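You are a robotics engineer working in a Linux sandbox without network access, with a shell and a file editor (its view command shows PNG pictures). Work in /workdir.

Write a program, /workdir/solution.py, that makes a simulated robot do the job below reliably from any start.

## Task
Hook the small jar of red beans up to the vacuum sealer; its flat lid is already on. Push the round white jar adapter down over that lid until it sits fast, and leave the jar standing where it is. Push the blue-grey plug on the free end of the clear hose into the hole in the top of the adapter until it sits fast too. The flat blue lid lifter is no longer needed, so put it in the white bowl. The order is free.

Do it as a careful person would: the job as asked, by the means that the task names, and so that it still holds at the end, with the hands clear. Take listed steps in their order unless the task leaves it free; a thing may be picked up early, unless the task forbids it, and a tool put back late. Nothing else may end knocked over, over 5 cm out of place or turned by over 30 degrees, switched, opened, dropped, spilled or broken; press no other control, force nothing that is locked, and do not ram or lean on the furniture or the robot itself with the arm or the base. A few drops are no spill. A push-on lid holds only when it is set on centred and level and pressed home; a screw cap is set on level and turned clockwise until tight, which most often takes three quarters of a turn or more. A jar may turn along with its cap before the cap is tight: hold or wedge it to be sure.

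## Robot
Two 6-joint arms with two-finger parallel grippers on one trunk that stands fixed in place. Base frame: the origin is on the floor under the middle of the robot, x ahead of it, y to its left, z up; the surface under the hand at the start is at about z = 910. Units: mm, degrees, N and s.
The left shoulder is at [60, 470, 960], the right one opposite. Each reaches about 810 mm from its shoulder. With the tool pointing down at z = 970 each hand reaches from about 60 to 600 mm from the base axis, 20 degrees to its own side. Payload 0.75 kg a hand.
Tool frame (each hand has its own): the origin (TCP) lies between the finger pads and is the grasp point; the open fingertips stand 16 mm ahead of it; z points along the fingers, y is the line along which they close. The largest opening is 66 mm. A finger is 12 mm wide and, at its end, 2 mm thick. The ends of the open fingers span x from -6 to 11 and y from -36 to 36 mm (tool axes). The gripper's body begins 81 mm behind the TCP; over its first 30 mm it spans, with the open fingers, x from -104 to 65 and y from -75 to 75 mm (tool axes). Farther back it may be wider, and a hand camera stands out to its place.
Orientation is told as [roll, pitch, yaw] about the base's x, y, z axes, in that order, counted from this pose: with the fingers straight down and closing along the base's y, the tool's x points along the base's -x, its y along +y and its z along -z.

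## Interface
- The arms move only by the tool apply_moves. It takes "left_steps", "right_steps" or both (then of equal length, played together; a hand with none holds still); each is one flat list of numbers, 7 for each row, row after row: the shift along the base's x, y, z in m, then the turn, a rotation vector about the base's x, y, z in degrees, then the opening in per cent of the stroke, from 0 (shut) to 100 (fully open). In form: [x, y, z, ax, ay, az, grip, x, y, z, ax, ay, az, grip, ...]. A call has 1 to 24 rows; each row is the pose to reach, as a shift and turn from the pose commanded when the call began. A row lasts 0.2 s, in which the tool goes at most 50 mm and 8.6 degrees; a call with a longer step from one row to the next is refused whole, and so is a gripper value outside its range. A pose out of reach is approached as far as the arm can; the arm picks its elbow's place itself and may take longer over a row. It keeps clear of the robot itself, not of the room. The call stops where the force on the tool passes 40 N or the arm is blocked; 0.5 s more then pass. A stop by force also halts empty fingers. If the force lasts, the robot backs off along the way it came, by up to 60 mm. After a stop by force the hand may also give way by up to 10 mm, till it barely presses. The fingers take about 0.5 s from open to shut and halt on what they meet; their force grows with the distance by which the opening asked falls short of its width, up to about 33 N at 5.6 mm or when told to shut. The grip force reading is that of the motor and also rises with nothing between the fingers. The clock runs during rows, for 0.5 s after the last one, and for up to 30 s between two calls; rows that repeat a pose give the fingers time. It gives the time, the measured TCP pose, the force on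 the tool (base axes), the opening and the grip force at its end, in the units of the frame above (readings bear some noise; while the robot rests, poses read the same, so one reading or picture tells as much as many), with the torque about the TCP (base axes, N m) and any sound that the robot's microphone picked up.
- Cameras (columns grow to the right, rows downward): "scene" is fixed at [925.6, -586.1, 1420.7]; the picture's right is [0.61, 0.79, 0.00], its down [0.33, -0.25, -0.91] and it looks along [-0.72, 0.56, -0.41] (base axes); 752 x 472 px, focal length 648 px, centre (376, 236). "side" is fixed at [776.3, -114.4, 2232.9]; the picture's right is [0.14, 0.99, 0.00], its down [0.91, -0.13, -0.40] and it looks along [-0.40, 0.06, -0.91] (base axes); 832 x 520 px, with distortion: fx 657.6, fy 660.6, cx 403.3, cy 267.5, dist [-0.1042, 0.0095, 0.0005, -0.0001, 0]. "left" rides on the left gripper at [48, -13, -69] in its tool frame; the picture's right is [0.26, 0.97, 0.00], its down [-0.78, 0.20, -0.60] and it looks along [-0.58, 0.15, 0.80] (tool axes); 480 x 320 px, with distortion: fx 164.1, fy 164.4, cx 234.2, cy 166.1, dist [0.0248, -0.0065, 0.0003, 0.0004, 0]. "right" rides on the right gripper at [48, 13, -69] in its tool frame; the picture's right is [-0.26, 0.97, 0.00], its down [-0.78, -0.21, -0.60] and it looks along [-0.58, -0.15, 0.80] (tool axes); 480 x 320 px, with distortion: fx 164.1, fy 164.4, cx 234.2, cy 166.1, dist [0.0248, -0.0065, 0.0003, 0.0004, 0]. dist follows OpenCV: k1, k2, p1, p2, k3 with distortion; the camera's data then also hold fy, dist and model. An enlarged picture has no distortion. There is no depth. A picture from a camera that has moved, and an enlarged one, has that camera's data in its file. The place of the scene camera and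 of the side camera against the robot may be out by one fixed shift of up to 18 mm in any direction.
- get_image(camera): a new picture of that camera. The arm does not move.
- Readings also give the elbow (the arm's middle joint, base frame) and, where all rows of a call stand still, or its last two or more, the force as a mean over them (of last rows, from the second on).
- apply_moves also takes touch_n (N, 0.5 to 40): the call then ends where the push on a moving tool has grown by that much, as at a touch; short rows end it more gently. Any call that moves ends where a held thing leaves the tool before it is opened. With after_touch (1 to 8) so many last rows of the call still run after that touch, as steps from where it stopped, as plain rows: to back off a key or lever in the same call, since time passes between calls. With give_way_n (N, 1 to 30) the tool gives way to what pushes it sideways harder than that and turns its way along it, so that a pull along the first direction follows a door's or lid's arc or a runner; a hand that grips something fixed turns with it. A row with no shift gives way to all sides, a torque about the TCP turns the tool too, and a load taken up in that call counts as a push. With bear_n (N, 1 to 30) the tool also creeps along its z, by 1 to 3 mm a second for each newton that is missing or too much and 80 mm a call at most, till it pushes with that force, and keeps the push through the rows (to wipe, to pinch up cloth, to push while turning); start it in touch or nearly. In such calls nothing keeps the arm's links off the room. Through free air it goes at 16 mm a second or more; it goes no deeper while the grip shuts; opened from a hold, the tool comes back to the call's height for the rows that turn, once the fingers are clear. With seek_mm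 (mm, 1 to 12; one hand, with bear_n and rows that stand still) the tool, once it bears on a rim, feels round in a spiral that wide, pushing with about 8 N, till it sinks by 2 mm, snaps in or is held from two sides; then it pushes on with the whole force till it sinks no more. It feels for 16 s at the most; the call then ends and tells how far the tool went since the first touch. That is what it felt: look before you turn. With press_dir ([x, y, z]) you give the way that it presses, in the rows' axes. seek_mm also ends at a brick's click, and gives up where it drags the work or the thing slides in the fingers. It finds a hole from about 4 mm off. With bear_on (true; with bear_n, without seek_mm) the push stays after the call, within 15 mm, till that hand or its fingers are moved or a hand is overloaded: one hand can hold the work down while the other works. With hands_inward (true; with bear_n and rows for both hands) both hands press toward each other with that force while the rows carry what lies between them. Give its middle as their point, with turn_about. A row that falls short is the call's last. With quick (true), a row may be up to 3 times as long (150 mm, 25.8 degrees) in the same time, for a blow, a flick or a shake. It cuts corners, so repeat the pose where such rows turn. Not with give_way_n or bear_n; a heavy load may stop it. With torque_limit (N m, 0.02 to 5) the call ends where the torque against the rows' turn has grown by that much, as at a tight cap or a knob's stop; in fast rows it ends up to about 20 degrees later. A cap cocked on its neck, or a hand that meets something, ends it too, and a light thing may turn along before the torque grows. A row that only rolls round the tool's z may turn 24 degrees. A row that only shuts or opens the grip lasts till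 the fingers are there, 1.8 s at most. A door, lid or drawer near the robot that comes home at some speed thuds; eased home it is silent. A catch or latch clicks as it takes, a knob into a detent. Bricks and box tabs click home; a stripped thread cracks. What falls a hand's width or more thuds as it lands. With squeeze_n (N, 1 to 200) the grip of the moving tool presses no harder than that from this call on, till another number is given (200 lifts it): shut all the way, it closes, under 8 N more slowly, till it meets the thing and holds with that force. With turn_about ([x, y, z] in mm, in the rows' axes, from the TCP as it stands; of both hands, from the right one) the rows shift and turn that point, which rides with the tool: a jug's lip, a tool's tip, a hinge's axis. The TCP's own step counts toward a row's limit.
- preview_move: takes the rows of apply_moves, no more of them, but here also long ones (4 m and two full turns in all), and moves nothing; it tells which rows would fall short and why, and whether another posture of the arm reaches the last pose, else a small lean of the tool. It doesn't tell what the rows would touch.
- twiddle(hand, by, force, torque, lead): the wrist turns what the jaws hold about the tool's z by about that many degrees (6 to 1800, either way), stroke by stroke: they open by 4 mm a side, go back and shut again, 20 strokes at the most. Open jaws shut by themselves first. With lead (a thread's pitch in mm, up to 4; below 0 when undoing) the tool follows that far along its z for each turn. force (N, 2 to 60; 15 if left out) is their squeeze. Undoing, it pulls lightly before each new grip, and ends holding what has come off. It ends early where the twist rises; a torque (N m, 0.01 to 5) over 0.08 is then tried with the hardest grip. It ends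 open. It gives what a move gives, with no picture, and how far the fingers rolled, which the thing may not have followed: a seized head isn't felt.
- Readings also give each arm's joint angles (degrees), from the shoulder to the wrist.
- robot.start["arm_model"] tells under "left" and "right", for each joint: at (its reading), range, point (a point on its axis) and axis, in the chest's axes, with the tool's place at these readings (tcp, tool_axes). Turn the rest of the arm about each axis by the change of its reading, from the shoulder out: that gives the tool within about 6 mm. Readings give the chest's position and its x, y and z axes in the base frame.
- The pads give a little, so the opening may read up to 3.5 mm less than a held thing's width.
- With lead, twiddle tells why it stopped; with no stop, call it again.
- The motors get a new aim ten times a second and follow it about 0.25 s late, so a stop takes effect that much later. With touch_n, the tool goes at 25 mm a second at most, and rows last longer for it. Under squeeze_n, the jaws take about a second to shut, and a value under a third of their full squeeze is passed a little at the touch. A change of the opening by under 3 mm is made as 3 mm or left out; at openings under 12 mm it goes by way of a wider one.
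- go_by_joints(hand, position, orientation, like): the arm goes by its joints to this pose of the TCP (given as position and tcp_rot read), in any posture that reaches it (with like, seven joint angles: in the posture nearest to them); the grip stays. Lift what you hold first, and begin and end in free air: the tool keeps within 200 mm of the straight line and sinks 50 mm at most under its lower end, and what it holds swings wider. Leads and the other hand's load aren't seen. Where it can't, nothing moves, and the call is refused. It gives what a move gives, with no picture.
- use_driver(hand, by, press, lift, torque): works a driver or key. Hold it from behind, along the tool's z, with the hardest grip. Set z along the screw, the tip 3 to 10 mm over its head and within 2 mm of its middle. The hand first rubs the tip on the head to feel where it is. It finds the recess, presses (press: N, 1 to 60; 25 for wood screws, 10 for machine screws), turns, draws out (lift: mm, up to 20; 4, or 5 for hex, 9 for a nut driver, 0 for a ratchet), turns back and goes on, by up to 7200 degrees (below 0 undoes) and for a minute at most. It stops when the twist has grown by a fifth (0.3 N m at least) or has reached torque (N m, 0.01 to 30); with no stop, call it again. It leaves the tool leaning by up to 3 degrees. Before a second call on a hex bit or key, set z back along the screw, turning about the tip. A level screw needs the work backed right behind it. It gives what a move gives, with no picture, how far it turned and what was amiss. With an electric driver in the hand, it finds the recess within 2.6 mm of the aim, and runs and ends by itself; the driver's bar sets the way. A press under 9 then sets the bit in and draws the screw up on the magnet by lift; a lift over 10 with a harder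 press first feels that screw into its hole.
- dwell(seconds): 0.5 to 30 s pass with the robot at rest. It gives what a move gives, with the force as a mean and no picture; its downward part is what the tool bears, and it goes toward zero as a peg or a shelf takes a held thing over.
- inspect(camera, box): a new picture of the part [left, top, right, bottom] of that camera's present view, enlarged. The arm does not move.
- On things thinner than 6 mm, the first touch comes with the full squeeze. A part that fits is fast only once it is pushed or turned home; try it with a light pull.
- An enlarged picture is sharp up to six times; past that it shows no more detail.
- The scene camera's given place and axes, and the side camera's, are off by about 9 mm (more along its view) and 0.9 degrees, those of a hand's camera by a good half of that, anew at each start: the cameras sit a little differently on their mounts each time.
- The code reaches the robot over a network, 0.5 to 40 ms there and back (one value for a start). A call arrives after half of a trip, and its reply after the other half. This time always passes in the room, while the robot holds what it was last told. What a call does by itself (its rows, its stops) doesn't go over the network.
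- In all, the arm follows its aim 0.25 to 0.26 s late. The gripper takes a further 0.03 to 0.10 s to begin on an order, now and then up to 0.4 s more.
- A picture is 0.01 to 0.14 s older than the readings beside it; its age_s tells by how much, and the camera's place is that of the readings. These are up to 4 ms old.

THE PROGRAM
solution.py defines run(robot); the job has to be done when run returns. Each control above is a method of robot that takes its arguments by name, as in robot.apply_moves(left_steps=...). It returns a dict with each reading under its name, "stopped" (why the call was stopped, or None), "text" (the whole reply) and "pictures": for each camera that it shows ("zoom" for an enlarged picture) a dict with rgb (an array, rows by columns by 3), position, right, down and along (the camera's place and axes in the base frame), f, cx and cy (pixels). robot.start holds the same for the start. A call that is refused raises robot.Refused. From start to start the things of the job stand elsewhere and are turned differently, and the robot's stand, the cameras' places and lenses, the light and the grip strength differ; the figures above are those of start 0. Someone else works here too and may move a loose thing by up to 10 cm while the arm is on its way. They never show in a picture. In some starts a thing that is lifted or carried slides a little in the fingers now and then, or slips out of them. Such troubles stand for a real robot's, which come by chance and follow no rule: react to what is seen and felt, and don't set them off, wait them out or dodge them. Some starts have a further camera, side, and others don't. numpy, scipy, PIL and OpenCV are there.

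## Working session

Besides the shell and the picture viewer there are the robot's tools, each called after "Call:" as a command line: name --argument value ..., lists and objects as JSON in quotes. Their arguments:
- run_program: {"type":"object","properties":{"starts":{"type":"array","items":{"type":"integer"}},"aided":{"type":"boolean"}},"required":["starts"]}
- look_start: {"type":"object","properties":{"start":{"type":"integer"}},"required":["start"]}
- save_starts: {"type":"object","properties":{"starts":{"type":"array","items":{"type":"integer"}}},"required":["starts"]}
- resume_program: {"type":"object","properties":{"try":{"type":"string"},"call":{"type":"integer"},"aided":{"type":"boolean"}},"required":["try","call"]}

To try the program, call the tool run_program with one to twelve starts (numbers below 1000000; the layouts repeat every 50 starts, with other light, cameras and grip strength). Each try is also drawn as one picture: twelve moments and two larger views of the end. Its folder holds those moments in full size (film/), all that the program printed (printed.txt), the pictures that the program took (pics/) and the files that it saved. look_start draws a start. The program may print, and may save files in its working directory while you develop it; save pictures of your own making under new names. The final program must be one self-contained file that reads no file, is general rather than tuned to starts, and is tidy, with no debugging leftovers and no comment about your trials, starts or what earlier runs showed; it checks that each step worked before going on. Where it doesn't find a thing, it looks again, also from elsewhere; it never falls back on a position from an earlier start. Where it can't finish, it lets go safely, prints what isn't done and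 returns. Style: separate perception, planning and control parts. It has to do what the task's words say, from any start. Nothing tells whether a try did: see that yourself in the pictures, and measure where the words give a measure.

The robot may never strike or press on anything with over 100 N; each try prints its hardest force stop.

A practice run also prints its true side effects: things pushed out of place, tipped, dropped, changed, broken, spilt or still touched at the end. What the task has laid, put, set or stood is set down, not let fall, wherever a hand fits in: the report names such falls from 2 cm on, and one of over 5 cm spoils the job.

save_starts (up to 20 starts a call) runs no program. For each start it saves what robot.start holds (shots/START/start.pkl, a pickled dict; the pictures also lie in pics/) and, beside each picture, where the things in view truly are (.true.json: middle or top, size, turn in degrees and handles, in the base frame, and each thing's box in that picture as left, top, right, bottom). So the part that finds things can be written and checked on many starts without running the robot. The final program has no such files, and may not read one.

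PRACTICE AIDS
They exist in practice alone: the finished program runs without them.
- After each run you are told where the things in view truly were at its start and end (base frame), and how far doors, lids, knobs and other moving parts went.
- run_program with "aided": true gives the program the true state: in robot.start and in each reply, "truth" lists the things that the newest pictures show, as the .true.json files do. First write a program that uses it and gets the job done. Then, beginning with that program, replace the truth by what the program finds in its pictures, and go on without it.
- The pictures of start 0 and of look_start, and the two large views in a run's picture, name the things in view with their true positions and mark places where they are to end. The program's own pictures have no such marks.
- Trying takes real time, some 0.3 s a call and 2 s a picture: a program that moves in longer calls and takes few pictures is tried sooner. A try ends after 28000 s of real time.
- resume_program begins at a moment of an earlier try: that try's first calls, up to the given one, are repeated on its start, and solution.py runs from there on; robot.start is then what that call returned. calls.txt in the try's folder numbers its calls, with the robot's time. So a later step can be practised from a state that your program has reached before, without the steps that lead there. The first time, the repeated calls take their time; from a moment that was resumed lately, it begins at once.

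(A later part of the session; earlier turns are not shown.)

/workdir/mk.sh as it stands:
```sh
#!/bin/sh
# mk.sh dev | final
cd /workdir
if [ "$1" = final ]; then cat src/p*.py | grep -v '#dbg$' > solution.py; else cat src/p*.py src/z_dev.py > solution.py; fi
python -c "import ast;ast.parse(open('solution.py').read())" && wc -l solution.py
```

```bash
cd /workdir && cat src/p4_plan.py
```

```text
# --------------------------------------------------- planning: arm kinematics

UPPER_ARM, FOREARM, HAND = 306.0, 300.0, 200.0
FINGERS_DOWN = np.diag([-1.0, 1.0, -1.0])
WIDE_OPEN = 66.0
MARGIN = 4.0

# Waist, shoulder lean, elbow bend, forearm roll, wrist pitch, hand roll. The lean keeps the elbow
# from swinging out behind the robot, the pitch keeps the wrist away from its singular posture.
JOINT_LIMITS = np.array([[-110, -15, 24, -150, 20, -160], [110, 78, 150, 150, 119, 160]], float)
JOINT_COMFORT = np.array([[-80, -5, 45, -50, 40, -70], [80, 60, 135, 50, 108, 70]], float)


def tool_axes(heading, tilt):
    """Fingers leaning from straight down toward this heading, with the hand camera on the near side."""
    return about_z(heading) @ about_y(-tilt) @ FINGERS_DOWN


def tool_with(local, point, axes):
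    """The tool pose with these axes that has its point `local` at `point`."""
    return Pose(point - axes @ local, axes)


def backed(tool, distance):
    return tool.moved(-distance * tool.axis)


def joints_of(side, tool):
    wrist = tool.p - HAND * tool.axis - SHOULDERS[side]
    span = np.clip(norm(wrist), 20, UPPER_ARM + FOREARM - 0.01)
    lean = angle_between(UP, wrist) - np.degrees(
        np.arccos((UPPER_ARM ** 2 + span ** 2 - FOREARM ** 2) / (2 * UPPER_ARM * span)))
    bend = np.degrees(np.arccos((span ** 2 - UPPER_ARM ** 2 - FOREARM ** 2) / (2 * UPPER_ARM * FOREARM)))
    hand = (about_z(heading_of(wrist)) @ about_y(lean + bend)).T @ tool.R
    turns = np.arctan2(hand[1, 2], hand[0, 2]), np.arccos(hand[2, 2].clip(-1, 1)), np.arctan2(hand[2, 1], -hand[2, 0])
    return np.array([heading_of(wrist), lean, bend, *np.degrees(turns)])


def arm_plane(side, tool):
    return about_z(heading_of(backed(tool, HAND).p - SHOULDERS[side]))


def slanted(side, tool, slant):
    """The tool turned about its TCP by this rotation vector in the axes of its arm's plane."""
    return tool.moved(0, arm_plane(side, tool) @ slant)


def elbow_of(side, joints):
    return SHOULDERS[side] + UPPER_ARM * (about_z(joints[0]) @ about_y(joints[1]))[:, 2]


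def tool_of(side, joints):
    forearm = about_z(joints[0]) @ about_y(joints[1] + joints[2])
    axes = forearm @ about_z(joints[3]) @ about_y(joints[4]) @ about_z(joints[5])
    return Pose(elbow_of(side, joints) + FOREARM * forearm[:, 2] + HAND * axes[:, 2], axes)


def strain(side, tool):
    """0 for an easy posture, about 1 for each joint at its limit, infinite beyond."""
    joints = joints_of(side, tool)
    used = np.maximum((joints - JOINT_COMFORT) / (JOINT_LIMITS - JOINT_COMFORT), 0)
    return float(np.sum(used ** 2)) if used.max() <= 1 else np.inf


def home(side):
    return Pose(SHOULDERS[side] + [260, 0, 210], FINGERS_DOWN)


# -------------------------------------------------------- planning: collisions

def filled_box(xs, ys, zs):
    return box(*(np.linspace(low, high, int((high - low) / 26) + 2) for low, high in (xs, ys, zs)))


GRIPPER_BODY = np.concatenate([
    filled_box((-20, 20), (-76, 76), (-97, -72)),
    filled_box((20, 63), (-28, 28), (-97, -72)),
    filled_box((-121, 6), (-28, 28), (-134, -92)),
    lathe([(35, z) for z in range(-230, -120, 25)], 8),
])

# Inner and outer radius, and depth under the rim of bottom and top.
BOWL_WALL = ((0, 39, np.inf, 60), (34, 49, 60, 52), (44, 57, 52, 44), (52, 63, 44, 36), (58, 69, 36, 24),
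             (65, 75, 24, 0))


def arm_points(side, tool, opening):
    """Points on the fingers, and points on the rest of the gripper and the forearm."""
    tips = np.concatenate([edge for solid in finger_solids(opening)
                           for edge in (*np.linspace(solid[:4], solid[4:8], 6), solid[8:])])
    forearm = np.linspace(backed(tool, HAND).p, elbow_of(side, joints_of(side, tool)), 8)
    return tool.at(tips), np.concatenate([tool.at(GRIPPER_BODY), forearm - 35 * UP, forearm + 35 * UP])


class Layout(dict):
    """The poses in which the job's things are believed to be, by their kinds."""

    def __missing__(self, kind):
        raise Trouble(f"the {kind.name} was not found")

    def with_pose(self, kind, pose):
        return Layout({**self, kind: pose})

    def capped(self, pose):
        """The layout once the adapter sits on the jar in this pose."""
        rest = {kind: self[kind] for kind in self if kind not in (JAR, ADAPTER)}
        return Layout({**rest, CAPPED_JAR: pose})

    def front(self):
        """The least x at which the table is known to bear a thing."""
        return min(pose.at(kind.middle)[0] for kind, pose in self.items())

    def obstacles(self, without):
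        """Upright rings as rows of x, y, inner radius, outer radius, bottom and top."""
        rings = []
        for kind, pose in self.items():
            if kind in without:
                continue
            top, centre = pose.at(kind.corners)[:, 2].max(), pose.at(kind.middle)[:2]
            if kind is LIFTER:
                rings += [[*pose.at([0, 0, z])[:2], 0, 18, 0, top] for z in range(-44, 45, 22)]
            elif kind is ADAPTER:
                rings += [[*centre, 0, 22, 0, top], [*centre, 0, 45, 0, top - 18]]
            elif kind is JAR:
                rings += [[*centre, 0, 36, 0, top], [*centre, 0, 41, 0, top - 26]]
            elif kind is CAPPED_JAR:
                rings += [[*centre, 0, 22, 0, top], [*centre, 0, 45, top - 52, top - 18], [*centre, 0, 41, 0, top - 52]]
            elif kind is BOWL:
                rings += [[*centre, inner, outer, top - low, top - high] for inner, outer, low, high in BOWL_WALL]
            else:
                rings.append([*centre, 0, kind.radius, 0, top])
        return np.array(rings).reshape(-1, 6)

    def gap(self, points, without=()):
        """Least distance of these points from any thing."""
        rings, heights = self.obstacles(without), points[:, 2:]
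        radii = np.linalg.norm(points[:, None, :2] - rings[:, :2], axis=-1)
        aside = np.maximum(np.maximum(rings[:, 2] - radii, radii - rings[:, 3]), 0)
        beyond = np.maximum(np.maximum(rings[:, 4] - heights, heights - rings[:, 5]), 0)
        return np.hypot(aside, beyond).min(initial=999)

    def hidden_share(self, points, eye, without):
        """The share of these points that the things hide from the eye."""
        sights = (np.linspace(point, point + 160 * unit(eye - point), 33) for point in points)
        return np.mean([self.gap(sight, without) < 2 for sight in sights])

    def clearance(self, side, tool, opening, touching=(), without=()):
        """Least distance of the arm from the table and the things, but of the fingers from those they touch."""
        tips, body = arm_points(side, tool, opening)
        over_table = 1.5 * (body[:, 2].min() - TABLE) - 10
        return min(self.gap(tips, [*touching, *without]), self.gap(body, without), over_table)

    def room_for(self, load, side, tool, hold):
        """Least distance of the arm and of the load that it holds from the table and the other things."""
        corners = (tool * hold).at(load.corners[::5])
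        return min(self.clearance(side, tool, GRIPS[load].widths[1], without=[load]), self.gap(corners, [load]),
                   corners[:, 2].min() - TABLE)

    def cost(self, side, tools, opening, touching=(), without=()):
        """How awkward the worst of these tool poses is; infinite if one is out of reach or too near something."""
        worst = max(strain(side, tool) for tool in tools)
        if worst == np.inf:
            return worst
        room = min(self.clearance(side, tool, opening, touching, without) for tool in tools)
        return worst + (max(45 - room, 0) / 20) ** 2 + (max(17 - room, 0) / 4) ** 2 if room > MARGIN else np.inf


# ----------------------------------------------------------- planning: grasps

class Grip:
    """Where a thing is taken, and its grasps: (awkwardness, tool pose in the thing's grip frame)."""

    def __init__(self, point, widths, opening, grasps):
        self.point, self.widths, self.opening, self.grasps = np.array(point, float), widths, opening, grasps


def round_knob():
    return [(0.0, tool_with([3.5, 0, 4], np.zeros(3), tool_axes(heading, tilt)))
            for heading in range(-105, 106, 15) for tilt in (20, 32, 44, 56)]


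def across_bar(offsets, skews, opening):
    """Grasps across a bar that lies along x, with the lower fingertip just over the table."""
    grasps, leans = [], range(-30, 51, 10)
    for heading, skew, lean, roll, offset in itertools.product((0, 180), skews, leans, (0, -12, 12), offsets):
        axes = about_z(skew) @ turn([roll, 0, 0]) @ tool_axes(heading, lean)
        lowest = (box([-5, 5], [-opening / 2, opening / 2], [0]) @ axes.T)[:, 2].min()
        awkward = 1.4 * (roll != 0) + 0.8 * (skew != 0) + 0.4 * (lean > 30) + abs(offset) / 50
        grasps.append((awkward, tool_with(FINGERTIP, np.array([offset, 0, max(-lowest - 5.5, -4.5)]), axes)))
    return grasps


GRIPS = {
    ADAPTER: Grip([0, 0, 50], (38, 45), WIDE_OPEN, round_knob()),
    LIFTER: Grip([5.5, 0, 0], (8, 27), 46.0, across_bar((0, -30, 18), (0,), 46.0)),
    PLUG: Grip([0, 0, 29], (9.5, 21), 34.0, across_bar((0, 4, -7), (0, -15, 15), 34.0)),
}
STANDOFFS = (110.0, 45.0, 16.0)


def levelled(kind, pose):
    """The pose of a thing at rest, rid of the tilt that its measurement has."""
    point = GRIPS[kind].point if kind in GRIPS else kind.middle
    axes = np.eye(3)
    if kind.long:
        axes = lying(heading_of(pose.axis))
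        axes = axes @ about_z(90 * round(heading_of(axes.T @ pose.R[:, 0]) / 90))
    return tool_with(point, pose.at(point), axes)


def rolled_along(kind, pose, before, after):
    """The pose rolled about the thing's length by the quarter turns that lie between two other poses of it."""
    quarters = round(heading_of(before.R.T @ after.R[:, 0]) / 90)
    return kind.placed(pose.at(kind.middle), pose.R @ about_z(90 * quarters))


def grip_frame(kind, pose):
    return Pose(pose.at(GRIPS[kind].point), about_z(heading_of(pose.axis) if kind.long else 0))


def hold_of(kind, tool, pose):
    """How the thing sits in the tool once gripped: between the pads, and a long thing squared to them."""
    hold, point = tool.inverse() * pose, GRIPS[kind].point
    axes = hold.R
    if kind.long:
        face = axes[:, np.abs(axes[1, :2]).argmax()]
        axes = turn_between(face, [0, np.sign(face[1]), 0]) @ axes
    return tool_with(point, hold.at(point) * [1, 0, 1], axes)


class Goal:
    """Poses in which a thing may end, the things that the fingers then come near, and what a hold costs there."""

    def __init__(self, poses, near=(), sides=("left", "right"), hold_cost=lambda hold: 0.0, final=True):
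        self.poses, self.near, self.sides, self.hold_cost, self.final = poses, near, sides, hold_cost, final


class Transfer:
    """One hand's way to take a thing (grasp, in its grip frame) to an end pose."""

    def __init__(self, side, grasp, end, final, cost):
        self.side, self.grasp, self.end, self.final, self.cost = side, grasp, end, final, cost


def lift_cost(layout, kind, side, tool, hold):
    """What it costs that a hand far out must draw in, past other things, while it lifts or lowers its load."""
    low = tool.moved(30 * UP)
    top = tool_of(side, raised_joints(side, low, OVER_ALL + 35))
    if norm(flat(top.p - low.p)) < 5:
        return 0.0
    drawn_in, upright = (min(layout.room_for(kind, side, step, hold) for step in steps_between(low, end, 20, 10))
                         for end in (top, low.moved((top.p[2] - low.p[2]) * UP)))
    return (max(min(upright, 30) - drawn_in, 0) / 9) ** 2


def best_end(layout, kind, side, hold, goal, now):
    """The goal pose, and its cost, that suits a thing held at `hold` in the tool, which is at `now`."""
    best, least = None, np.inf
    for end in goal.poses:
        tool = end * hold.inverse()
        turned = (norm(turn_vector(tool.R @ now.R.T)) / 130) ** 2
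        if turned + strain(side, tool) < least:
            cost = turned + layout.cost(side, [tool, tool.moved(60 * UP)], GRIPS[kind].opening, goal.near, [kind])
            if cost < least and (cost := cost + lift_cost(layout, kind, side, tool, hold)) < least:
                best, least = end, cost
    return best, least


def possible_picks(layout, kind, sides=("left", "right"), most_awkward=np.inf):
    """(cost, side, grasp) of every way to take the thing where it is, the easiest first."""
    frame, grip = grip_frame(kind, layout[kind]), GRIPS[kind]
    picks = [(awkward + layout.cost(side, [backed(frame * grasp, d) for d in (0, 40, 100)], grip.opening, [kind]),
              side, grasp) for side in sides for awkward, grasp in grip.grasps if awkward <= most_awkward]
    return sorted((pick for pick in picks if pick[0] < np.inf), key=lambda pick: pick[0])


def plan_direct(layout, kind, goal, picks):
    pose, best = levelled(kind, layout[kind]), None
    frame = grip_frame(kind, pose)
    for pick_cost, side, grasp in picks:
        if best and pick_cost > best.cost:
            break
        hold = hold_of(kind, frame * grasp, pose)
        cost = pick_cost + goal.hold_cost(hold)
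        if side in goal.sides and cost < (best.cost if best else np.inf):
            cost += lift_cost(layout, kind, side, frame * grasp, hold)
            end, end_cost = best_end(layout, kind, side, hold, goal, frame * grasp)
            if end is not None and (best is None or cost + end_cost < best.cost):
                best = Transfer(side, grasp, end, goal.final, cost + end_cost)
    return best


def free_spots(layout, kind):
    """Resting poses on bare table among the other things, the handiest first."""
    pose = levelled(kind, layout[kind])
    here = pose.at(kind.middle)
    if here[2] > TABLE + kind.rest + 15:
        here[2] = TABLE + kind.rest
    if kind is PLUG:
        # The hose draws the plug back from any place but those to the side of it.
        points, turns, handiest = here + np.outer((35, -35, 60, -60), np.cross(UP, pose.axis)), (0,), here
    else:
        points = box(np.arange(layout.front() + 25, 540, 35), np.arange(-175, 250, 35), [here[2]])
        turns, handiest = ((0, 45, -45, 90) if kind.long else (0,)), np.array([400, 0, here[2]])
    spots = [(norm(point - handiest) + abs(angle), kind.placed(point, about_z(angle) @ pose.R))
             for point in points for angle in turns
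             if layout.gap(point[None], [kind]) > kind.radius + 35 and not under_hose(layout, kind, point)]
    return [spot for _, spot in sorted(spots, key=lambda spot: spot[0])]


def under_hose(layout, kind, point):
    if kind is PLUG or PLUG not in layout:
        return False
    return norm(flat(point - layout[PLUG].at([0, 0, 100]))) < kind.radius + 90


def plan_transfer(layout, kind, goal, good_enough):
    """Straight to the goal if one grasp serves both ends well enough, else first to a spot from which one does."""
    picks = possible_picks(layout, kind)
    direct = plan_direct(layout, kind, goal, picks)
    if direct and direct.cost < good_enough:
        return direct
    best, least = direct, direct.cost if direct else np.inf
    fetched = 0
    for spot in free_spots(layout, kind):
        first = plan_direct(layout, kind, Goal([spot] if kind.long else turned_poses(spot), final=False), picks[:24])
        if first:
            then = layout.with_pose(kind, spot)
            most_awkward = np.inf if kind is PLUG else 0.0
            onward = plan_direct(then, kind, goal, possible_picks(then, kind, goal.sides, most_awkward))
            fetched += 1
            if onward and max(first.cost, onward.cost) + 0.7 < least:
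                best, least = first, max(first.cost, onward.cost) + 0.7
            if (best is not direct and least < 2.2) or fetched > (20 if best else 80):
                break
    return best


def resting_place(layout, kind, side, hold, now, taken_at):
    """Where a thing in the hand can be put back: as it lay, on a free spot, or from the pose that took it."""
    lay = layout[kind]
    spots = [lay] * int(lay.at(kind.middle)[2] < TABLE + kind.rest + 15) + free_spots(layout, kind)
    for spot in spots:
        end, _ = best_end(layout, kind, side, hold, Goal([spot] if kind.long else turned_poses(spot)), now)
        if end is not None:
            return end
    held = taken_at.moved(3 * UP) * hold
    return max(held, kind.grounded(held), key=lambda pose: pose.p[2])


def turned_poses(pose, step=15):
    return [Pose(pose.p, about_z(angle) @ pose.R) for angle in range(0, 360, step)]


BOWL_REST = 35.0


def in_bowl(bowl, axes):
    """The pose with these axes in which the lid lifter rests across the bowl."""
    return LIFTER.grounded(LIFTER.placed(bowl.p, axes), bowl.p[2] + BOWL_REST)


def in_own_sight(hold):
    """Whether the hand's camera looks down past a plug held like this, onto the hole."""
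    return hold.axis[0] > 0


def plug_hold_cost(hold):
    """Infinite if the fingers would meet the adapter's knob before the plug is home."""
    finger = finger_solids(16)[0]
    edges = hold.inverse().at(np.concatenate(np.linspace(finger[:4], finger[4:8], 26)))
    over_knob = np.hypot(edges[:, 0], edges[:, 1]) < 22
    if edges[over_knob, 2].min() - SEATS[PLUG].depth < KNOB_TOP - RECESS_FLOOR + 2.5:
        return np.inf
    return 0.0 if in_own_sight(hold) else 1.2


def goal_of(layout, kind):
    if kind is LIFTER:
        axes = levelled(kind, layout[kind]).R
        return Goal([in_bowl(layout[BOWL], about_z(angle) @ axes) for angle in range(0, 360, 15)])
    seat = SEATS[kind]
    seated = seat.home(layout[seat.base])
    if kind is ADAPTER:
        return Goal(turned_poses(seated), [JAR], ["left"])
    return Goal(turned_poses(seated.moved(seat.depth * UP), 10), [CAPPED_JAR], ["left"], plug_hold_cost)


# ------------------------------------------- planning: a hemmed-in lid lifter

LIFTER_BAR = box([0, 11], [-12, 0, 12], np.linspace(-59, 59, 9))
TOUCHES = [tool_with(FINGERTIP, np.array([offset, 0, 16]), tool_axes(heading, tilt) @ about_z(roll))
           for offset in (-46, -10, 26) for heading in range(0, 360, 20)
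           for tilt in (0, 15, 30, 45) for roll in (0, 50, -50)]


def room_along(layout, shift):
    """Least distance of the lid lifter from the other things on the way of this shift."""
    points = layout[LIFTER].at(LIFTER_BAR)
    return min(layout.gap(points + share * shift, [LIFTER]) for share in np.linspace(0, 1, 5))


def lifter_cost(layout, most_awkward=np.inf):
    """How hard it is to grip the lid lifter where it lies and to lift it."""
    easiest = min([pick[0] for pick in possible_picks(layout, LIFTER, most_awkward=most_awkward)], default=99)
    return easiest + 15 * (room_along(layout, 50 * UP) < 6)


def adapter_goes_first(layout):
    """Whether the lid lifter is easier to take once the adapter is on the jar."""
    if not all(kind in layout for kind in (LIFTER, ADAPTER, JAR)):
        return False
    return lifter_cost(layout.capped(SEATS[ADAPTER].home(layout[JAR]))) < lifter_cost(layout) - 0.2


def plan_slide(layout):
    """(side, touch, shift) by which shut fingertips draw the lid lifter into the open; None if that gains nothing."""
    best, least = None, lifter_cost(layout)
    if least < 6:
        return None
    frame, room = grip_frame(LIFTER, layout[LIFTER]), min(room_along(layout, 0) - 1, 8)
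    touches = sorted(((layout.cost(side, [frame * touch, backed(frame * touch, 100)], 0, [LIFTER]), side, touch)
                      for side in SHOULDERS for touch in TOUCHES), key=lambda entry: entry[0])[:30]
    for shift in (length * level(heading) for length in (35, 70) for heading in range(0, 360, 20)):
        end = layout[LIFTER].moved(shift)
        if end.p[0] < layout.front() or under_hose(layout, LIFTER, end.p) or room_along(layout, shift) < room:
            continue
        onward = lifter_cost(layout.with_pose(LIFTER, end), 0.4) + norm(shift) / 100
        for touch_cost, side, touch in touches:
            if touch_cost + onward < least:
                cost = onward + max(touch_cost, layout.cost(side, [(frame * touch).moved(shift)], 0, [LIFTER]))
                if cost < least:
                    best, least = (side, touch, shift), cost
    return best


# --------------------------------------------------- planning: looks and routes

HAND_CAMERA = np.array([48.0, 0.0, -69.0])
FREE_SIGHT = about_y(-8) @ UP
OVER_ALL = TABLE + 175


def lookouts(layout, point, sides, tilts, distances, floor, widest=40, view_cost=lambda tool: 0.0):
    """(side, tool pose) from which a hand's camera sees the point, from different directions, the best first.

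    The first of the tilts and of the distances are the ones preferred."""
    found, views = [], []
    for side, swing, tilt, distance in itertools.product(sides, range(-widest, widest + 1, 20), tilts, distances):
        axes = tool_axes(heading_of(point - SHOULDERS[side]) + swing, tilt)
        tool = tool_with(HAND_CAMERA + distance * FREE_SIGHT, point, axes)
        if tool.p[2] > floor and (cost := layout.cost(side, [tool], WIDE_OPEN)) < np.inf:
            cost += abs(swing) / 100 + abs(tilt - tilts[0]) / 25 + abs(distance - distances[0]) / 100
            found.append((cost + view_cost(tool), side, tool))
    for _, side, tool in sorted(found, key=lambda entry: entry[0]):
        if all(angle_between(tool.axis, other.axis) > 18 for _, other in views):
            views.append((side, tool))
    return views


def close_views(layout, kind, pose):
    """Lookouts from which the other things hide little of this one."""
    middle, of = pose.at(kind.middle), [kind, JAR] if kind is ADAPTER else [kind]

    def view_cost(tool):
        eye = tool.at(HAND_CAMERA)
        grazes = layout.gap(np.linspace(eye, middle, 12), of) < 20
        return 3 * grazes + 10 * layout.hidden_share(pose.at(kind.spine), eye, of)

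    return lookouts(layout, middle, SHOULDERS, (25, 10, 40), (190, 250, 310), OVER_ALL, 60, view_cost)


def pressing_pose(point):
    """The left tool's pose with its shut fingertips on this point."""
    heading = heading_of(point - SHOULDERS["left"])
    tools = [tool_with(FINGERTIP, point, tool_axes(heading, tilt)) for tilt in (10, 17, 24, 31, 38)]
    return min(tools, key=lambda tool: strain("left", tool.moved(25 * UP)) + angle_between(tool.axis, -UP) / 30)


def watch_posts(layout, point, eye):
    """Poses from which the right hand's camera sees the point from another side than a camera at `eye` does."""
    views = lookouts(layout, point, ["right"], (52, 60, 44, 68, 36), range(250, 500, 30), TABLE + 120,
                     view_cost=lambda tool: 2 * (unit(flat(tool.axis)) @ unit(flat(point - eye))) ** 4)
    return [tool for _, tool in views[:3]]


def raised_joints(side, tool, height):
    """The joints that bring the tool up to this height, drawn in toward the shoulder as far as its reach needs."""
    tool = tool.moved(max(height - tool.p[2], 0) * UP)
    wrist = backed(tool, HAND).p - SHOULDERS[side]
    farthest = np.sqrt(max((0.955 * (UPPER_ARM + FOREARM)) ** 2 - wrist[2] ** 2, 1))
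    tool = tool.moved(min(farthest - norm(flat(wrist)), 0) * unit(flat(wrist)))
    return np.clip(joints_of(side, tool), *JOINT_LIMITS)


def route(layout, side, slant, start, goal, opening, load=None, hold=None):
    """Poses from start to goal: up, across by the joints at the least height that clears all, and down.

    The plug goes as straight as the joints allow, so that its hose is not led round anything."""

    def clear(tool):
        if load is None:
            return tool.p[2] > OVER_ALL - 10 and layout.clearance(side, tool, opening) > 35
        return layout.room_for(load, side, tool, hold) > 28

    if layout.clearance(side, goal, opening, without=[load]) <= 0:
        return None
    for straightness in (1, 0.7, 0.4, 0) if load is PLUG else (0,):
        for height in np.arange(min(start.p[2], goal.p[2]), TABLE + 330 - 90 * straightness, 15):
            ends = [raised_joints(side, slanted(side, end, -slant), height) for end in (start, goal)]
            count = int(np.abs(ends[1] - ends[0]).max() / 3.5) + 2
            swing = [slanted(side, tool_of(side, joints), slant) for joints in np.linspace(*ends, count)]
            line = np.linspace(swing[0].p, swing[-1].p, len(swing))
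            across = [tool.moved(straightness * (point - tool.p)) for tool, point in zip(swing, line)]
            reachable = (strain(side, slanted(side, tool, -slant)) < np.inf for tool in across[1:-1] if straightness)
            if all(reachable) and all(map(clear, across)):
                return [*across, goal]
    return None
```

```bash
cd /workdir && cat src/p5_ctrl.py; cat src/z_dev.py; cat tools/dev.py; cat tools/d.sh; cat tools/ed.py
```

```text
# ---------------------------------------------------------------------- control

class Link:
    """The robot's calls, with the newest readings kept at hand.

    A hand truly stands at a slant to its reading, which stays about the same in the plane of its arm."""

    def __init__(self, robot):
        self.robot = robot
        self.first_pictures = robot.start["pictures"]
        self.readings = dict(robot.start)
        self.snaps = 0
        self.slants_seen = {side: [] for side in SHOULDERS}
        self.slants = {side: np.zeros(3) for side in SHOULDERS}

    def call(self, name, **arguments):
        try:
            reply = getattr(self.robot, name)(**arguments)
        except self.robot.Refused as refusal:
            raise Trouble(f"{name} was refused: {refusal}") from refusal
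        self.readings.update(reply)
        self.snaps += any(line.startswith("heard") and "snap" in line for line in reply["text"].splitlines())
        return reply

    def reading(self, side):
        axes = Rotation.from_euler("xyz", self.readings[f"{side}_tcp_rot"], degrees=True).as_matrix()
        return Pose(self.readings[f"{side}_position"], axes @ FINGERS_DOWN)

    def tool(self, side):
        return slanted(side, self.reading(side), self.slants[side])

    def as_read(self, side, tool):
        read = tool
        for _ in range(4):
            read = tool.moved(0, -arm_plane(side, read) @ self.slants[side])
        return read

    def level_by(self, side, axis):
        """Learns the hand's slant from an upright thing that its camera sees with this axis."""
        rest = turn_vector(turn_between(axis, UP)) @ arm_plane(side, self.reading(side))
        self.slants_seen[side].append(self.slants[side] + rest)
        self.slants[side] = np.median(self.slants_seen[side], axis=0)
        dbg('slant', side, self.slants[side])  #dbg

    def opening(self, side):
        return self.readings[f"{side}_opening"]


class Arm:
    """One arm. Its joints stick until their aim leads them by some play, which the moves make up for."""

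    PLAY = np.array([0.12, 0.88, 0.48, 0.2, 0.2, 0.2])
    MOST_ROWS = 24

    def __init__(self, link, side):
        self.link, self.side = link, side
        self.lead = np.zeros(6)
        self.grip = WIDE_OPEN
        self.load, self.hold, self.taken_at = None, None, None

    @property
    def pose(self):
        return self.link.tool(self.side)

    def is_empty(self):
        return self.link.opening(self.side) < 3

    def load_poses(self, doubt):
        """Where the load should be and, if there is much doubt, how it may have swung between the pads."""
        point = GRIPS[self.load].point
        angles = (0, -12, 12, -24, 24, -38, 38) if doubt > 9 else (0,)
        return [self.pose * tool_with(point, self.hold.at(point), about_y(angle) @ self.hold.R) for angle in angles]

    def send(self, rows, **options):
        """Plays rows of (shift, turn); tells why the call was stopped, if it was."""
        steps = [float(value) for shift, rotation in rows
                 for value in (*(shift / 1000), *rotation, 100 * self.grip / WIDE_OPEN)]
        stopped = self.link.call("apply_moves", **{f"{self.side}_steps": steps}, **options)["stopped"]
        if stopped:
            self.lead = np.zeros(6)
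        return stopped

    def stay(self, count, **options):
        return self.send([(np.zeros(3), np.zeros(3))] * count, **options)

    def follow(self, poses, pace=30.0):
        """Goes through these poses, but no farther than the first that is out of reach."""
        start = self.link.reading(self.side)
        joints, lead, aims = joints_of(self.side, start), self.lead, [start]
        for pose in way_through([start, *(self.link.as_read(self.side, pose) for pose in poses)], pace, 6.0):
            step = joints_of(self.side, pose) - joints
            joints = joints + step
            lead = np.where(step > 0.04, np.maximum(lead, 0.92 * self.PLAY),
                            np.where(step < -0.04, np.minimum(lead, -0.92 * self.PLAY), lead))
            aims.append(tool_of(self.side, joints + lead - self.lead))
        aims = [start, *way_through(aims, 48.0, 8.3), aims[-1]]
        for first in range(0, len(aims) - 1, self.MOST_ROWS):
            base, *part = aims[first:first + self.MOST_ROWS + 1]
            stopped = self.send([(aim.p - base.p, turn_vector(aim.R @ base.R.T)) for aim in part])
            if stopped:
                raise Trouble(f"the {self.side} arm was {stopped}")
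            if "out of reach" in self.link.readings["text"]:
                break
        self.lead = np.clip(lead + joints - joints_of(self.side, self.link.reading(self.side)), -self.PLAY, self.PLAY)
        if self.load and self.is_empty():
            raise Trouble(f"the {self.load.name} slipped out of the fingers")

    def reach(self, goal, tolerance=1.5, tries=3, pace=20.0):
        """Goes straight to the goal through free air and makes up for what it falls short."""
        for _ in range(tries):
            if norm(self.pose.p - goal.p) < tolerance and norm(turn_vector(self.pose.R @ goal.R.T)) < 1.0:
                break
            self.follow([goal], pace)
            if norm(self.pose.p - goal.p) > 30:
                raise Trouble(f"the {self.side} arm fell short of its aim")

    def rise(self, height):
        """Goes straight up, first taking back whatever push the hand exerts."""
        start = self.pose
        for _ in range(4):
            self.follow([self.pose.moved((start.p[2] + height - self.pose.p[2]) * UP)], 12.0)
            if self.pose.p[2] > start.p[2] + 0.6 * height:
                break

    def set_grip(self, opening):
        if opening != self.grip or abs(self.link.opening(self.side) - opening) > 3:
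            self.grip = opening
            self.stay(3)
        if opening > 0:
            self.load = None

    def bear(self, force, rows=10):
        """Presses straight down with this force; tells whether the arm could."""
        stopped = self.stay(rows, bear_n=force, press_dir=[0, 0, -1])
        dbg('bear', force, self.pose.p, self.link.readings[self.side + '_ft_force'], 'snaps', self.link.snaps, stopped, truth_line())  #dbg
        self.lead = np.zeros(6)
        return not stopped

    def touch_down(self, height):
        """Sinks till the fingertips bear lightly on the table, which they should meet with the tool at this height."""
        if self.bear(2, rows=6) and self.pose.p[2] > height + 1.2:
            self.bear(3, rows=12)

    def drag(self, shift):
        """Bears lightly on what lies under the fingertips and draws it along by this shift."""
        if self.bear(3):
            self.send([(share * shift, np.zeros(3)) for share in np.linspace(0, 1, 14)], bear_n=3, press_dir=[0, 0, -1])
        dbg('dragged', shift, self.pose.p, self.link.readings[self.side + '_ft_force'], truth_line())  #dbg

    def press(self, point, snaps, give=-np.inf):
        """Presses down harder and harder with this point of the tool; tells if one more snap than `snaps` came.

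        It leaves off if half the force has not made the point sink by `give`."""
        if self.link.snaps == snaps and self.bear(4):
            start = self.pose.at(point)
            for force in (8, 12, 16, 20, 23, 26, 30):
                drift = self.pose.at(point) - start
                if self.link.snaps > snaps or (force > 16 and -drift[2] < give):
                    break
                self.ease_sideways(drift)
                if not self.bear(force):
                    break
        return self.link.snaps > snaps

    def ease_sideways(self, drift):
        """Takes back a sideways push, which would drag the work or stop the press early."""
        shift = 0.15 * flat(self.link.readings[f"{self.side}_ft_force"]) - flat(drift)
        if norm(shift) > 1.5:
            self.send([(unit(shift) * min(norm(shift), 3), np.zeros(3))] * 2)
            dbg('ease', shift, self.link.readings[self.side + '_ft_force'])  #dbg


class Guide:
    """Steers the thing that an arm holds into its seat by what the witnesses see."""

    def __init__(self, arm, seat, base_pose, onlookers):
        self.arm, self.seat, self.base_pose, self.onlookers = arm, seat, base_pose, onlookers
        self.place = Pose(base_pose.at(seat.frame.p))
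        self.witnesses, self.doubt, self.aim = [], 0.0, np.zeros(3)

    def gap(self):
        """The thing's pose in the seat's frame, carried on from the last look by the arm's readings."""
        return self.place.inverse() * self.arm.pose * self.arm.hold

    def off_aim(self):
        return norm(flat(self.gap().p - self.aim))

    def ask(self, witness, doubt):
        solids = finger_solids(self.arm.link.opening(self.arm.side))
        gaps = [self.place.inverse() * pose for pose in self.arm.load_poses(doubt)]
        sighting = witness.report(gaps, doubt, [self.arm.hold.inverse().at(solid) for solid in solids])
        dbg_report(witness, sighting)  #dbg
        return sighting

    def muster(self, doubt):
        """Takes on one group of onlookers after another as witnesses until views from different sides agree."""
        self.witnesses, self.doubt, sightings = [], doubt, {}
        for cameras in self.onlookers(self.arm, self.base_pose.at(self.seat.frame.p)):
            self.witnesses = [witness for witness in self.witnesses if witness.camera not in cameras]
            for camera in cameras:
                rides = camera.name == self.arm.side
                base_pose = self.place.moved(-self.seat.frame.p) if rides else self.base_pose
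                witness = Witness(camera, self.seat, base_pose, rides)
                if sighting := self.ask(witness, self.doubt):
                    self.witnesses.append(witness)
                    sightings[witness] = sighting
            agreed = {witness: sighting for witness, sighting in sightings.items()
                      if any(map(sighting.crosses, sightings.values()))}
            if any(witness in agreed for witness in self.witnesses):
                self.witnesses = [witness for witness in self.witnesses if witness in agreed]
                self.believe(agreed)
                return
        self.witnesses = self.witnesses[:1]
        if not self.witnesses:
            raise Trouble(f"the {self.seat.kind.name} and the {self.seat.base.name} were not both seen")
        self.believe({witness: sightings[witness] for witness in self.witnesses})

    def believe(self, sightings):
        """Corrects the hold and the seat's place by these witnesses' sightings."""
        expected, paired = self.gap(), len(sightings) > 1
        gap = fuse([Sighting(expected, np.eye(6) * (self.doubt / 3) ** 2),
                    *(sighting.blurred(0.02) if paired else witness.rectified(sighting).blurred(0.004)
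                      for witness, sighting in sightings.items())])
        if paired:
            for witness, sighting in sightings.items():
                witness.learn(sighting, gap)
        point = GRIPS[self.seat.kind].point
        held = tool_with(point, (self.arm.pose * self.arm.hold).at(point), gap.R)
        self.arm.hold, self.place = self.arm.pose.inverse() * held, Pose(held.p - gap.p)
        self.doubt = 4.0 if norm(gap.p - expected.p) < 4 else 8.0
        dbg_gap(self, gap)  #dbg

    def watch(self):
        for _ in range(2):
            sightings = {witness: self.ask(witness, self.doubt) for witness in self.witnesses}
            if any(sightings.values()):
                self.believe({witness: sighting for witness, sighting in sightings.items() if sighting})
                return
            self.doubt = 25.0
        raise Trouble(f"the {self.seat.kind.name} was lost from sight")

    def lined_up(self, tolerance):
        return self.off_aim() < tolerance and angle_between(self.gap().axis, UP) < 1.0 + tolerance

    def move(self, height):
        gap = self.gap()
        tilted = angle_between(gap.axis, UP) > 0.8 and height > 4
        axes = turn_between(gap.axis, UP) @ gap.R if tilted else gap.R
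        self.arm.follow([self.place * Pose(self.aim + height * UP, axes) * self.arm.hold.inverse()], 8.0)
        dbg('     move', height, self.gap().p, '%.1f' % angle_between(self.gap().axis, UP))  #dbg

    def settle(self, height, tolerance):
        """Moves to this height over the seat, again if the joints stuck or slipped past it."""
        for _ in range(3):
            self.move(height)
            if self.lined_up(tolerance) and abs(self.gap().p[2] - height) < 1.3 + tolerance:
                break

    def line_up(self, height):
        tolerance = self.seat.tolerance + (height - self.seat.stages[-1]) / 12
        for _ in range(4):
            self.settle(height, 0.7 * tolerance)
            self.watch()
            if self.lined_up(tolerance):
                break
        if not self.lined_up(tolerance + 6):
            raise Trouble(f"the {self.seat.kind.name} could not be lined up")

    def enter(self):
        """Lowers the thing step by step; tells whether it got down and stayed in line."""
        slack, snaps = self.seat.slack, self.arm.link.snaps
        self.settle(2, self.seat.tolerance + 0.1)
        for height in self.seat.entry:
            self.move(height)
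            if self.arm.link.snaps > snaps:
                return True
            if self.gap().p[2] > height + slack + 1.5:
                return False
        self.watch()
        return self.gap().p[2] < self.seat.entry[-1] + slack + 1.5 and self.off_aim() < slack

    def entries(self):
        """Lines the thing up and enters it, yielding when it is in.

        If it catches, or more is asked for, it backs out and tries again, a little to one side after another."""
        self.muster(33.0)
        for heading in (None, None, 90, 270, 0, 180, 45, 225):
            self.aim = np.zeros(3) if heading is None else 0.9 * level(heading)
            for height in self.seat.stages:
                self.line_up(height)
                if height == self.seat.stages[0] and len(self.witnesses) < 2:
                    self.muster(15.0)
            if self.enter():
                yield
            self.arm.rise(self.seat.stages[0] - self.gap().p[2])
            self.doubt = 10.0
            self.watch()
        raise Trouble(f"the {self.seat.kind.name} did not go into its seat")

    def sees_it_home(self, axes):
        """Whether a witness sees the thing, now let go with these axes, stand in its seat."""
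        sightings = (witness.report([Pose(-self.seat.depth * UP, axes)], 10.0, []) for witness in self.witnesses)
        return any(each and each.pose.p[2] < 0 and angle_between(each.pose.axis, UP) < 15 for each in sightings)


# ---- development tail
import pickle, time, traceback
np.set_printoptions(precision=1, suppress=True, linewidth=220)
NAMES = {CAPPED_JAR: 'jar sealer adapter', JAR: 'sealed bean jar', ADAPTER: 'jar sealer adapter', BOWL: 'used dish', LIFTER: 'lid lifter', PLUG: 'grey hose plug'}
class Dev:
    n = 0; shown = {}; truth = {}; log = []; fits = []; st = {}; t = 0; lines = []
class Proxy:
    def __init__(s, robot):
        s._r = robot; s.start = dict(robot.start); s.Refused = robot.Refused; s._take(robot.start)
        if s.start.get('time_s', 0) > 1:
            s.start['pictures'] = {}
            for cam in ('scene', 'side', 'left', 'right'):
                try: r = robot.get_image(camera=cam)
                except robot.Refused: continue
                s.start['pictures'].update(r['pictures']); s._take(r)
                s.start.update({k: v for k, v in r.items() if k != 'pictures'})
            dbg('RESUMED', list(s.start['pictures']), sorted(k for k in s.start if k.startswith('left')))
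    def _take(s, r):
        for t in r.get('truth', []):
            if 'centre' in t: Dev.truth[t['name']] = t
        Dev.st.update({k: v for k, v in r.items() if k.startswith(('left_', 'right_'))}); Dev.t = r.get('time_s', Dev.t)
    def __getattr__(s, name):
        def call(**kw):
            r = getattr(s._r, name)(**kw); Dev.n += 1; s._take(r)
            Dev.log.append(dict(n=Dev.n, name=name, tag='', kw=kw, r=r, st=dict(Dev.st), truth=dict(Dev.truth)))
            for l in r['text'].split('\n'):
                if l.startswith(('heard', 'stopped')) or 'out of reach' in l or 'leant' in l: dbg('>>', l[:200])
            return r
        return call
def dbg(*a): Dev.lines.append(' '.join(str(x) for x in ('%3d %4.0fs' % (Dev.n, Dev.t), *a)))
def keep_fit(cam, view, name, model, fit):
    Dev.fits.append(dict(n=Dev.n, cam=cam.name, kind=name, pose=(fit.pose.p, fit.pose.R), support=fit.support, seen=fit.seen,
                         view=(view.pose.p, view.pose.R), hidden=np.packbits(view.hidden), opening=Dev.st.get(cam.name + '_opening')))
def true_centre(kind):
    t = Dev.truth.get(NAMES[kind]); return None if t is None else np.array(t['centre']) + [0, 0, 62 * (kind is JAR)]
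def truth_line():
    out = []
    for k in (JAR, ADAPTER, PLUG, LIFTER, BOWL):
        if NAMES[k] in Dev.truth:
            s = '%s%s t%s' % (k.name[:2], np.array(Dev.truth[NAMES[k]]['centre']).astype(int), Dev.truth[NAMES[k]].get('tilt'))
            if Dev.shown.get(k) != s: out.append(s); Dev.shown[k] = s
    return ' '.join(out)
def dbg_pose(tag, kind, pose, fit=None):
    c = true_centre(kind)
    dbg(tag, kind.name, pose.at(kind.middle), 'err', None if c is None else pose.at(kind.middle) - c,
        ('head %.0f pitch %.0f roll %.0f' % (heading_of(pose.axis), 90 - angle_between(pose.axis, UP), heading_of(lying(heading_of(pose.axis)).T @ pose.R[:, 0])) if kind.long else 'tilt %.1f' % angle_between(pose.axis, UP)),
        '' if fit is None else 'sup %.2f seen %.2f' % (fit.support, fit.seen))
def dbg_report(w, r):
    f = [x for x in Dev.fits[-2:] if x['cam'] == w.camera.name]
    dbg('      ', w.camera.name, None if r is None else '%s ax %s sd %s over %s' % (r.pose.p, np.degrees(r.pose.axis[:2]), np.sqrt(np.diag(r.spread))[:3], w.overshoot), ' '.join('%s %.2f/%.2f' % (x['kind'][:7], x['support'], x['seen']) for x in f))
def dbg_gap(g, gap):
    a, b = true_centre(g.seat.kind), true_centre(g.seat.base)
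    dbg('   GAP', gap.p, 'ax', np.degrees(gap.axis[:2]), 'true', None if a is None or b is None else a - b - gap.R @ g.seat.kind.middle + g.seat.base.middle - g.seat.frame.p,
        'tilt', Dev.truth.get(NAMES[g.seat.kind], {}).get('tilt'), 'F', Dev.st['left_ft_force'], 'op', Dev.st['left_opening'])
def dbg_hold(arm, fit):
    g = GRIPS[arm.load].point; h = fit and arm.pose.inverse() * fit.pose
    dbg('hold', arm.load.name, arm.hold.at(g), fit and 'moved %s turned %s sup %.2f seen %.2f' % (h.at(g) - arm.hold.at(g), turn_vector(h.R @ arm.hold.R.T), fit.support, fit.seen))
def dbg_look(job, tag):
    if Dev.truth: job.link.call('get_image', camera='side' if 'side' in job.cameras else 'scene'); dbg(tag, truth_line())
_run = run
def run(robot):
    t0 = time.process_time()
    try:
        job = Job(Proxy(robot))
        if Dev.truth.get(NAMES[ADAPTER], {'centre': [0, 0, 0]})['centre'][2] > 1000:
            job.done.add(ADAPTER); job.link.snaps = 1
        job.do()
    except Exception: Dev.lines.append(traceback.format_exc()); print(traceback.format_exc()[-600:])
    finally:
        dbg('END cpu %.0f' % (time.process_time() - t0)); print(Dev.lines[-1])
        open('dbg.txt', 'w').write('\n'.join(Dev.lines) + '\n'); pickle.dump(Dev.log, open('log.pkl', 'wb')); pickle.dump(Dev.fits, open('fits.pkl', 'wb'))
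import glob,pickle,sys,os,json,time
for f in sorted(glob.glob('/workdir/src/p*.py')): exec(compile(open(f).read(),f,'exec'))
def dbg(*a): pass
keep_fit=dbg_pose=dbg_look=dbg
np.set_printoptions(precision=2,suppress=True,linewidth=200)
_L={}
def log(run):
    if run not in _L: _L[run]=pickle.load(open(sorted(glob.glob(f'/workdir/runs/{run}*/log.pkl'),key=len)[0],'rb'))
    return _L[run]
def entry(run,n): return [e for e in log(run) if e['n']==n][0]
def draw(view,items,sc=1.0,text='',crop=None,gain=1):
    im=cv2.resize(view.rgb[...,::-1],None,fx=sc,fy=sc,interpolation=cv2.INTER_CUBIC if sc>=1 else cv2.INTER_AREA)
    if gain!=1: im=(255*(im/255.)**(1/gain)).astype('u1')
    for model,pose,*col in items:
        o=Outline(view,model,pose,spacing=6/sc)
        for p,s in zip(o.pixels,view.shows(o.pixels)):
            q=(p+.5)*sc-.5
            if abs(q).max()<5000: cv2.circle(im,(int(q[0]*16),int(q[1]*16)),12,(col[0] if col else (0,0,255)) if s else (0,200,0),-1,cv2.LINE_AA,4)
    if crop is not None: im=im[int(crop[1]*sc):int(crop[3]*sc),int(crop[0]*sc):int(crop[2]*sc)].copy()
    cv2.putText(im,text,(3,13),0,0.42,(0,0,0),3); cv2.putText(im,text,(3,13),0,0.42,(0,255,255),1)
    return im
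def sheet(ims,cols,name='m'):
    h=max(i.shape[0] for i in ims);w=max(i.shape[1] for i in ims)
    M=np.zeros(((len(ims)+cols-1)//cols*h,cols*w,3),np.uint8)
    for k,i in enumerate(ims): M[k//cols*h:k//cols*h+i.shape[0],k%cols*w:k%cols*w+i.shape[1]]=i
    cv2.imwrite(f'/workdir/view/{name}.png',M)
def tool_of_st(st,h): return Pose(st[h+'_position'],Rotation.from_euler('xyz',st[h+'_tcp_rot'],degrees=True).as_matrix()@np.diag([-1.,1,-1]))
def start_of(i): return pickle.load(open(f'/workdir/shots/{i}/start.pkl','rb'))
def undist(p):
    p=dict(p)
    if 'dist' in p:
        K=np.array([[p['f'],0,p['cx']],[0,p['fy'],p['cy']],[0,0,1]]); K2=K.copy(); K2[1,1]=p['f']
        p['rgb']=cv2.undistort(p['rgb'],K,p['dist'],None,K2)
    return View.of(p)
def truth_of(i):
    T={}
    for f in glob.glob(f'/workdir/shots/{i}/pics/*.true.json'):
        for t in json.load(open(f))['things']:
            if 'centre' in t: T[t['name']]=t
    return T
def sub(path, old, new, count=1):
    s=open(path).read(); assert old in s, (path, old[:70]); open(path,'w').write(s.replace(old,new,count))
#!/bin/sh
# d.sh RUN [from] [to]: short debug log
grep -v -E '^ *[0-9]+ +[0-9]+s {4,}(move|right|scene|left|side)' runs/$1/dbg.txt | awk -v a=${2:-0} -v b=${3:-99999} '$1>=a && $1<=b' | sed -E 's/ +/ /g' | cut -c1-${4:-150}
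import os; os.chdir('/workdir')
def sub(path, old, new, count=1):
    path={'0':'src/p0_geom.py','1':'src/p1_fit.py','2':'src/p2_models.py','3':'src/p3_eyes.py','4':'src/p4_plan.py','5':'src/p5_ctrl.py','6':'src/p6_job.py','z':'src/z_dev.py'}.get(path,path)
    s=open(path).read(); assert old in s, (path, old[:70]); open(path,'w').write(s.replace(old,new,count))
```

```bash
cd /workdir && ./mk.sh dev && ls runs | tail -15 && du -sh runs && df -h /workdir | tail -1
```

```text
2097 solution.py
045_start548
046_start526
047_start543
048_start600
048_start605
048_start611
048_start613
048_start616
048_start624
048_start628
048_start630
048_start635
048_start639
048_start644
048_start649
14G	runs
/dev/vda        252G   16G   66G  19% /
```

Call:
run_program --starts '[616,639]' --aided true

```text
start 616: the program ran to its end; ended at 864 s after 667 calls; force stops 1, the hardest at 40 N; side effects: none; picture: runs/049_start616/film.png
truly, at the start (base frame, mm): sealed bean jar middle [381.0, 70.0, 971.0], turned -86.0 degrees; jar sealer adapter middle [437.0, -52.0, 936.0], turned 157.0 degrees; lid lifter middle [258.0, -12.0, 919.0], turned 92.0 degrees; used dish top [313.0, -282.0, 918.0], turned 159.0 degrees; sealed bean jar lid middle [381.0, 70.0, 1032.0], turned -156.0 degrees; used dish middle [313.0, -282.0, 944.0], turned 159.0 degrees; grey hose plug middle [442.0, 239.0, 916.0], turned -78.0 degrees; clear hose middle [609.0, 190.0, 956.0]
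truly, at the end (base frame, mm): sealed bean jar middle [379.0, 68.0, 971.0], turned -87.0 degrees; jar sealer adapter middle [379.0, 68.0, 1044.0], turned 144.0 degrees; lid lifter middle [314.0, -281.0, 956.0], turned 92.0 degrees; used dish top [314.0, -280.0, 918.0], turned 159.0 degrees; used dish middle [314.0, -280.0, 944.0], turned 159.0 degrees; spare jar lid middle [545.0, -485.0, 912.0], turned -50.0 degrees; kitchen scale tare button middle [464.0, 725.0, 929.0], slid to -0.0 (shut 0.0, open 2.0); empty pint jar middle [590.0, -700.0, 971.0], turned -80.0 degrees; grey hose plug middle [379.0, 68.0, 1077.0], turned 75.0 degrees; clear hose middle [563.0, 136.0, 1068.0]; dehydrator timer dial middle [661.0, 675.0, 1020.0], turned to 0.0 degrees (shut 0.0, open 270.0); sealed bean jar lid middle [379.0, 68.0, 1032.0], turned -155.0 degrees
truly, parts that move: kitchen scale tare button slides from 0 (shut) to 2 (open) mm: -0 at the start, -0 to -0 on the way, -0 at the end; dehydrator timer dial turns from 0 (shut) to 270 (open) degrees: 0 at the start, 0 to 0 on the way, 0 at the end; top right unit drawer slides from 0 (shut) to 475 (open) mm: 0 at the start, 0 to 0 on the way, 0 at the end; sealer lock lever turns from 0 (shut) to 75 (open) degrees: 0 at the start, 0 to 0 on the way, -0 at the end; sealer lid turns from 0 (shut) to 100 (open) degrees: -0 at the start, -0 to -0 on the way, -0 at the end; stop button slides from 0 (shut) to 2 (open) mm: -0 at the start, -0 to -0 on the way, -0 at the end; seal button slides from 0 (shut) to 2 (open) mm: -0 at the start, -0 to -0 on the way, -0 at the end; vacuum button slides from 0 (shut) to 2 (open) mm: -0 at the start, -0 to -0 on the way, -0 at the end
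Trouble: the left arm fell short of its aim
Trouble: the left arm fell short of its aim
Trouble: the left arm fell short of its aim
Trouble: the left arm fell short of its aim
Trouble: the left arm fell short of its aim
667  864s END cpu 168

start 639: the program ran to its end; ended at 416 s after 256 calls; force stops 0; side effects: none; picture: runs/049_start639/film.png
truly, at the start (base frame, mm): sealed bean jar middle [372.0, 193.0, 971.0], turned 33.0 degrees; jar sealer adapter middle [440.0, -12.0, 936.0], turned 171.0 degrees; lid lifter middle [333.0, 48.0, 919.0], turned 112.0 degrees; used dish top [380.0, -243.0, 918.0], turned -105.0 degrees; sealed bean jar lid middle [372.0, 193.0, 1032.0], turned -37.0 degrees; used dish middle [380.0, -243.0, 944.0], turned -105.0 degrees; grey hose plug middle [442.0, 339.0, 916.0], turned -78.0 degrees; spare jar lid middle [545.0, -385.0, 912.0], turned -50.0 degrees; empty pint jar middle [590.0, -600.0, 971.0], turned -80.0 degrees; bent used jar lid middle [525.0, -678.0, 914.0], turned 110.0 degrees; clear hose middle [609.0, 290.0, 956.0]; top right unit drawer middle [457.0, -455.0, 781.0], slid to 0.0 (shut 0.0, open 475.0)
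truly, at the end (base frame, mm): sealed bean jar middle [374.0, 192.0, 971.0], turned 33.0 degrees; jar sealer adapter middle [374.0, 192.0, 1044.0], turned 172.0 degrees; lid lifter middle [379.0, -247.0, 956.0], turned 97.0 degrees; used dish top [379.0, -247.0, 918.0], turned -104.0 degrees; grey hose plug middle [374.0, 192.0, 1077.0], turned 79.0 degrees; sealed bean jar lid middle [374.0, 192.0, 1032.0], turned -36.0 degrees; used dish middle [379.0, -247.0, 944.0], turned -104.0 degrees; clear hose middle [561.0, 247.0, 1068.0]; spare jar lid middle [545.0, -385.0, 912.0], turned -50.0 degrees; empty pint jar middle [590.0, -600.0, 971.0], turned -80.0 degrees; bent used jar lid middle [525.0, -678.0, 914.0], turned 110.0 degrees; screw band middle [685.0, 472.0, 919.0], turned -90.0 degrees
truly, parts that move: top right unit drawer slides from 0 (shut) to 475 (open) mm: 0 at the start, 0 to 0 on the way, 0 at the end; sealer lid turns from 0 (shut) to 100 (open) degrees: -0 at the start, -0 to -0 on the way, -0 at the end; sealer lock lever turns from 0 (shut) to 75 (open) degrees: 0 at the start, 0 to 0 on the way, -0 at the end; vacuum button slides from 0 (shut) to 2 (open) mm: -0 at the start, -0 to -0 on the way, -0 at the end; seal button slides from 0 (shut) to 2 (open) mm: -0 at the start, -0 to -0 on the way, -0 at the end; stop button slides from 0 (shut) to 2 (open) mm: -0 at the start, -0 to -0 on the way, -0 at the end; right middle cupboard door turns from 0 (shut) to 108 (open) degrees: 0 at the start, 0 to 0 on the way, 0 at the end; dial turns from 0 (shut) to 355 (open) degrees: 0 at the start, 0 to 0 on the way, 0 at the end
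Trouble: the bowl was not seen under the lid lifter
256  416s END cpu 92
```

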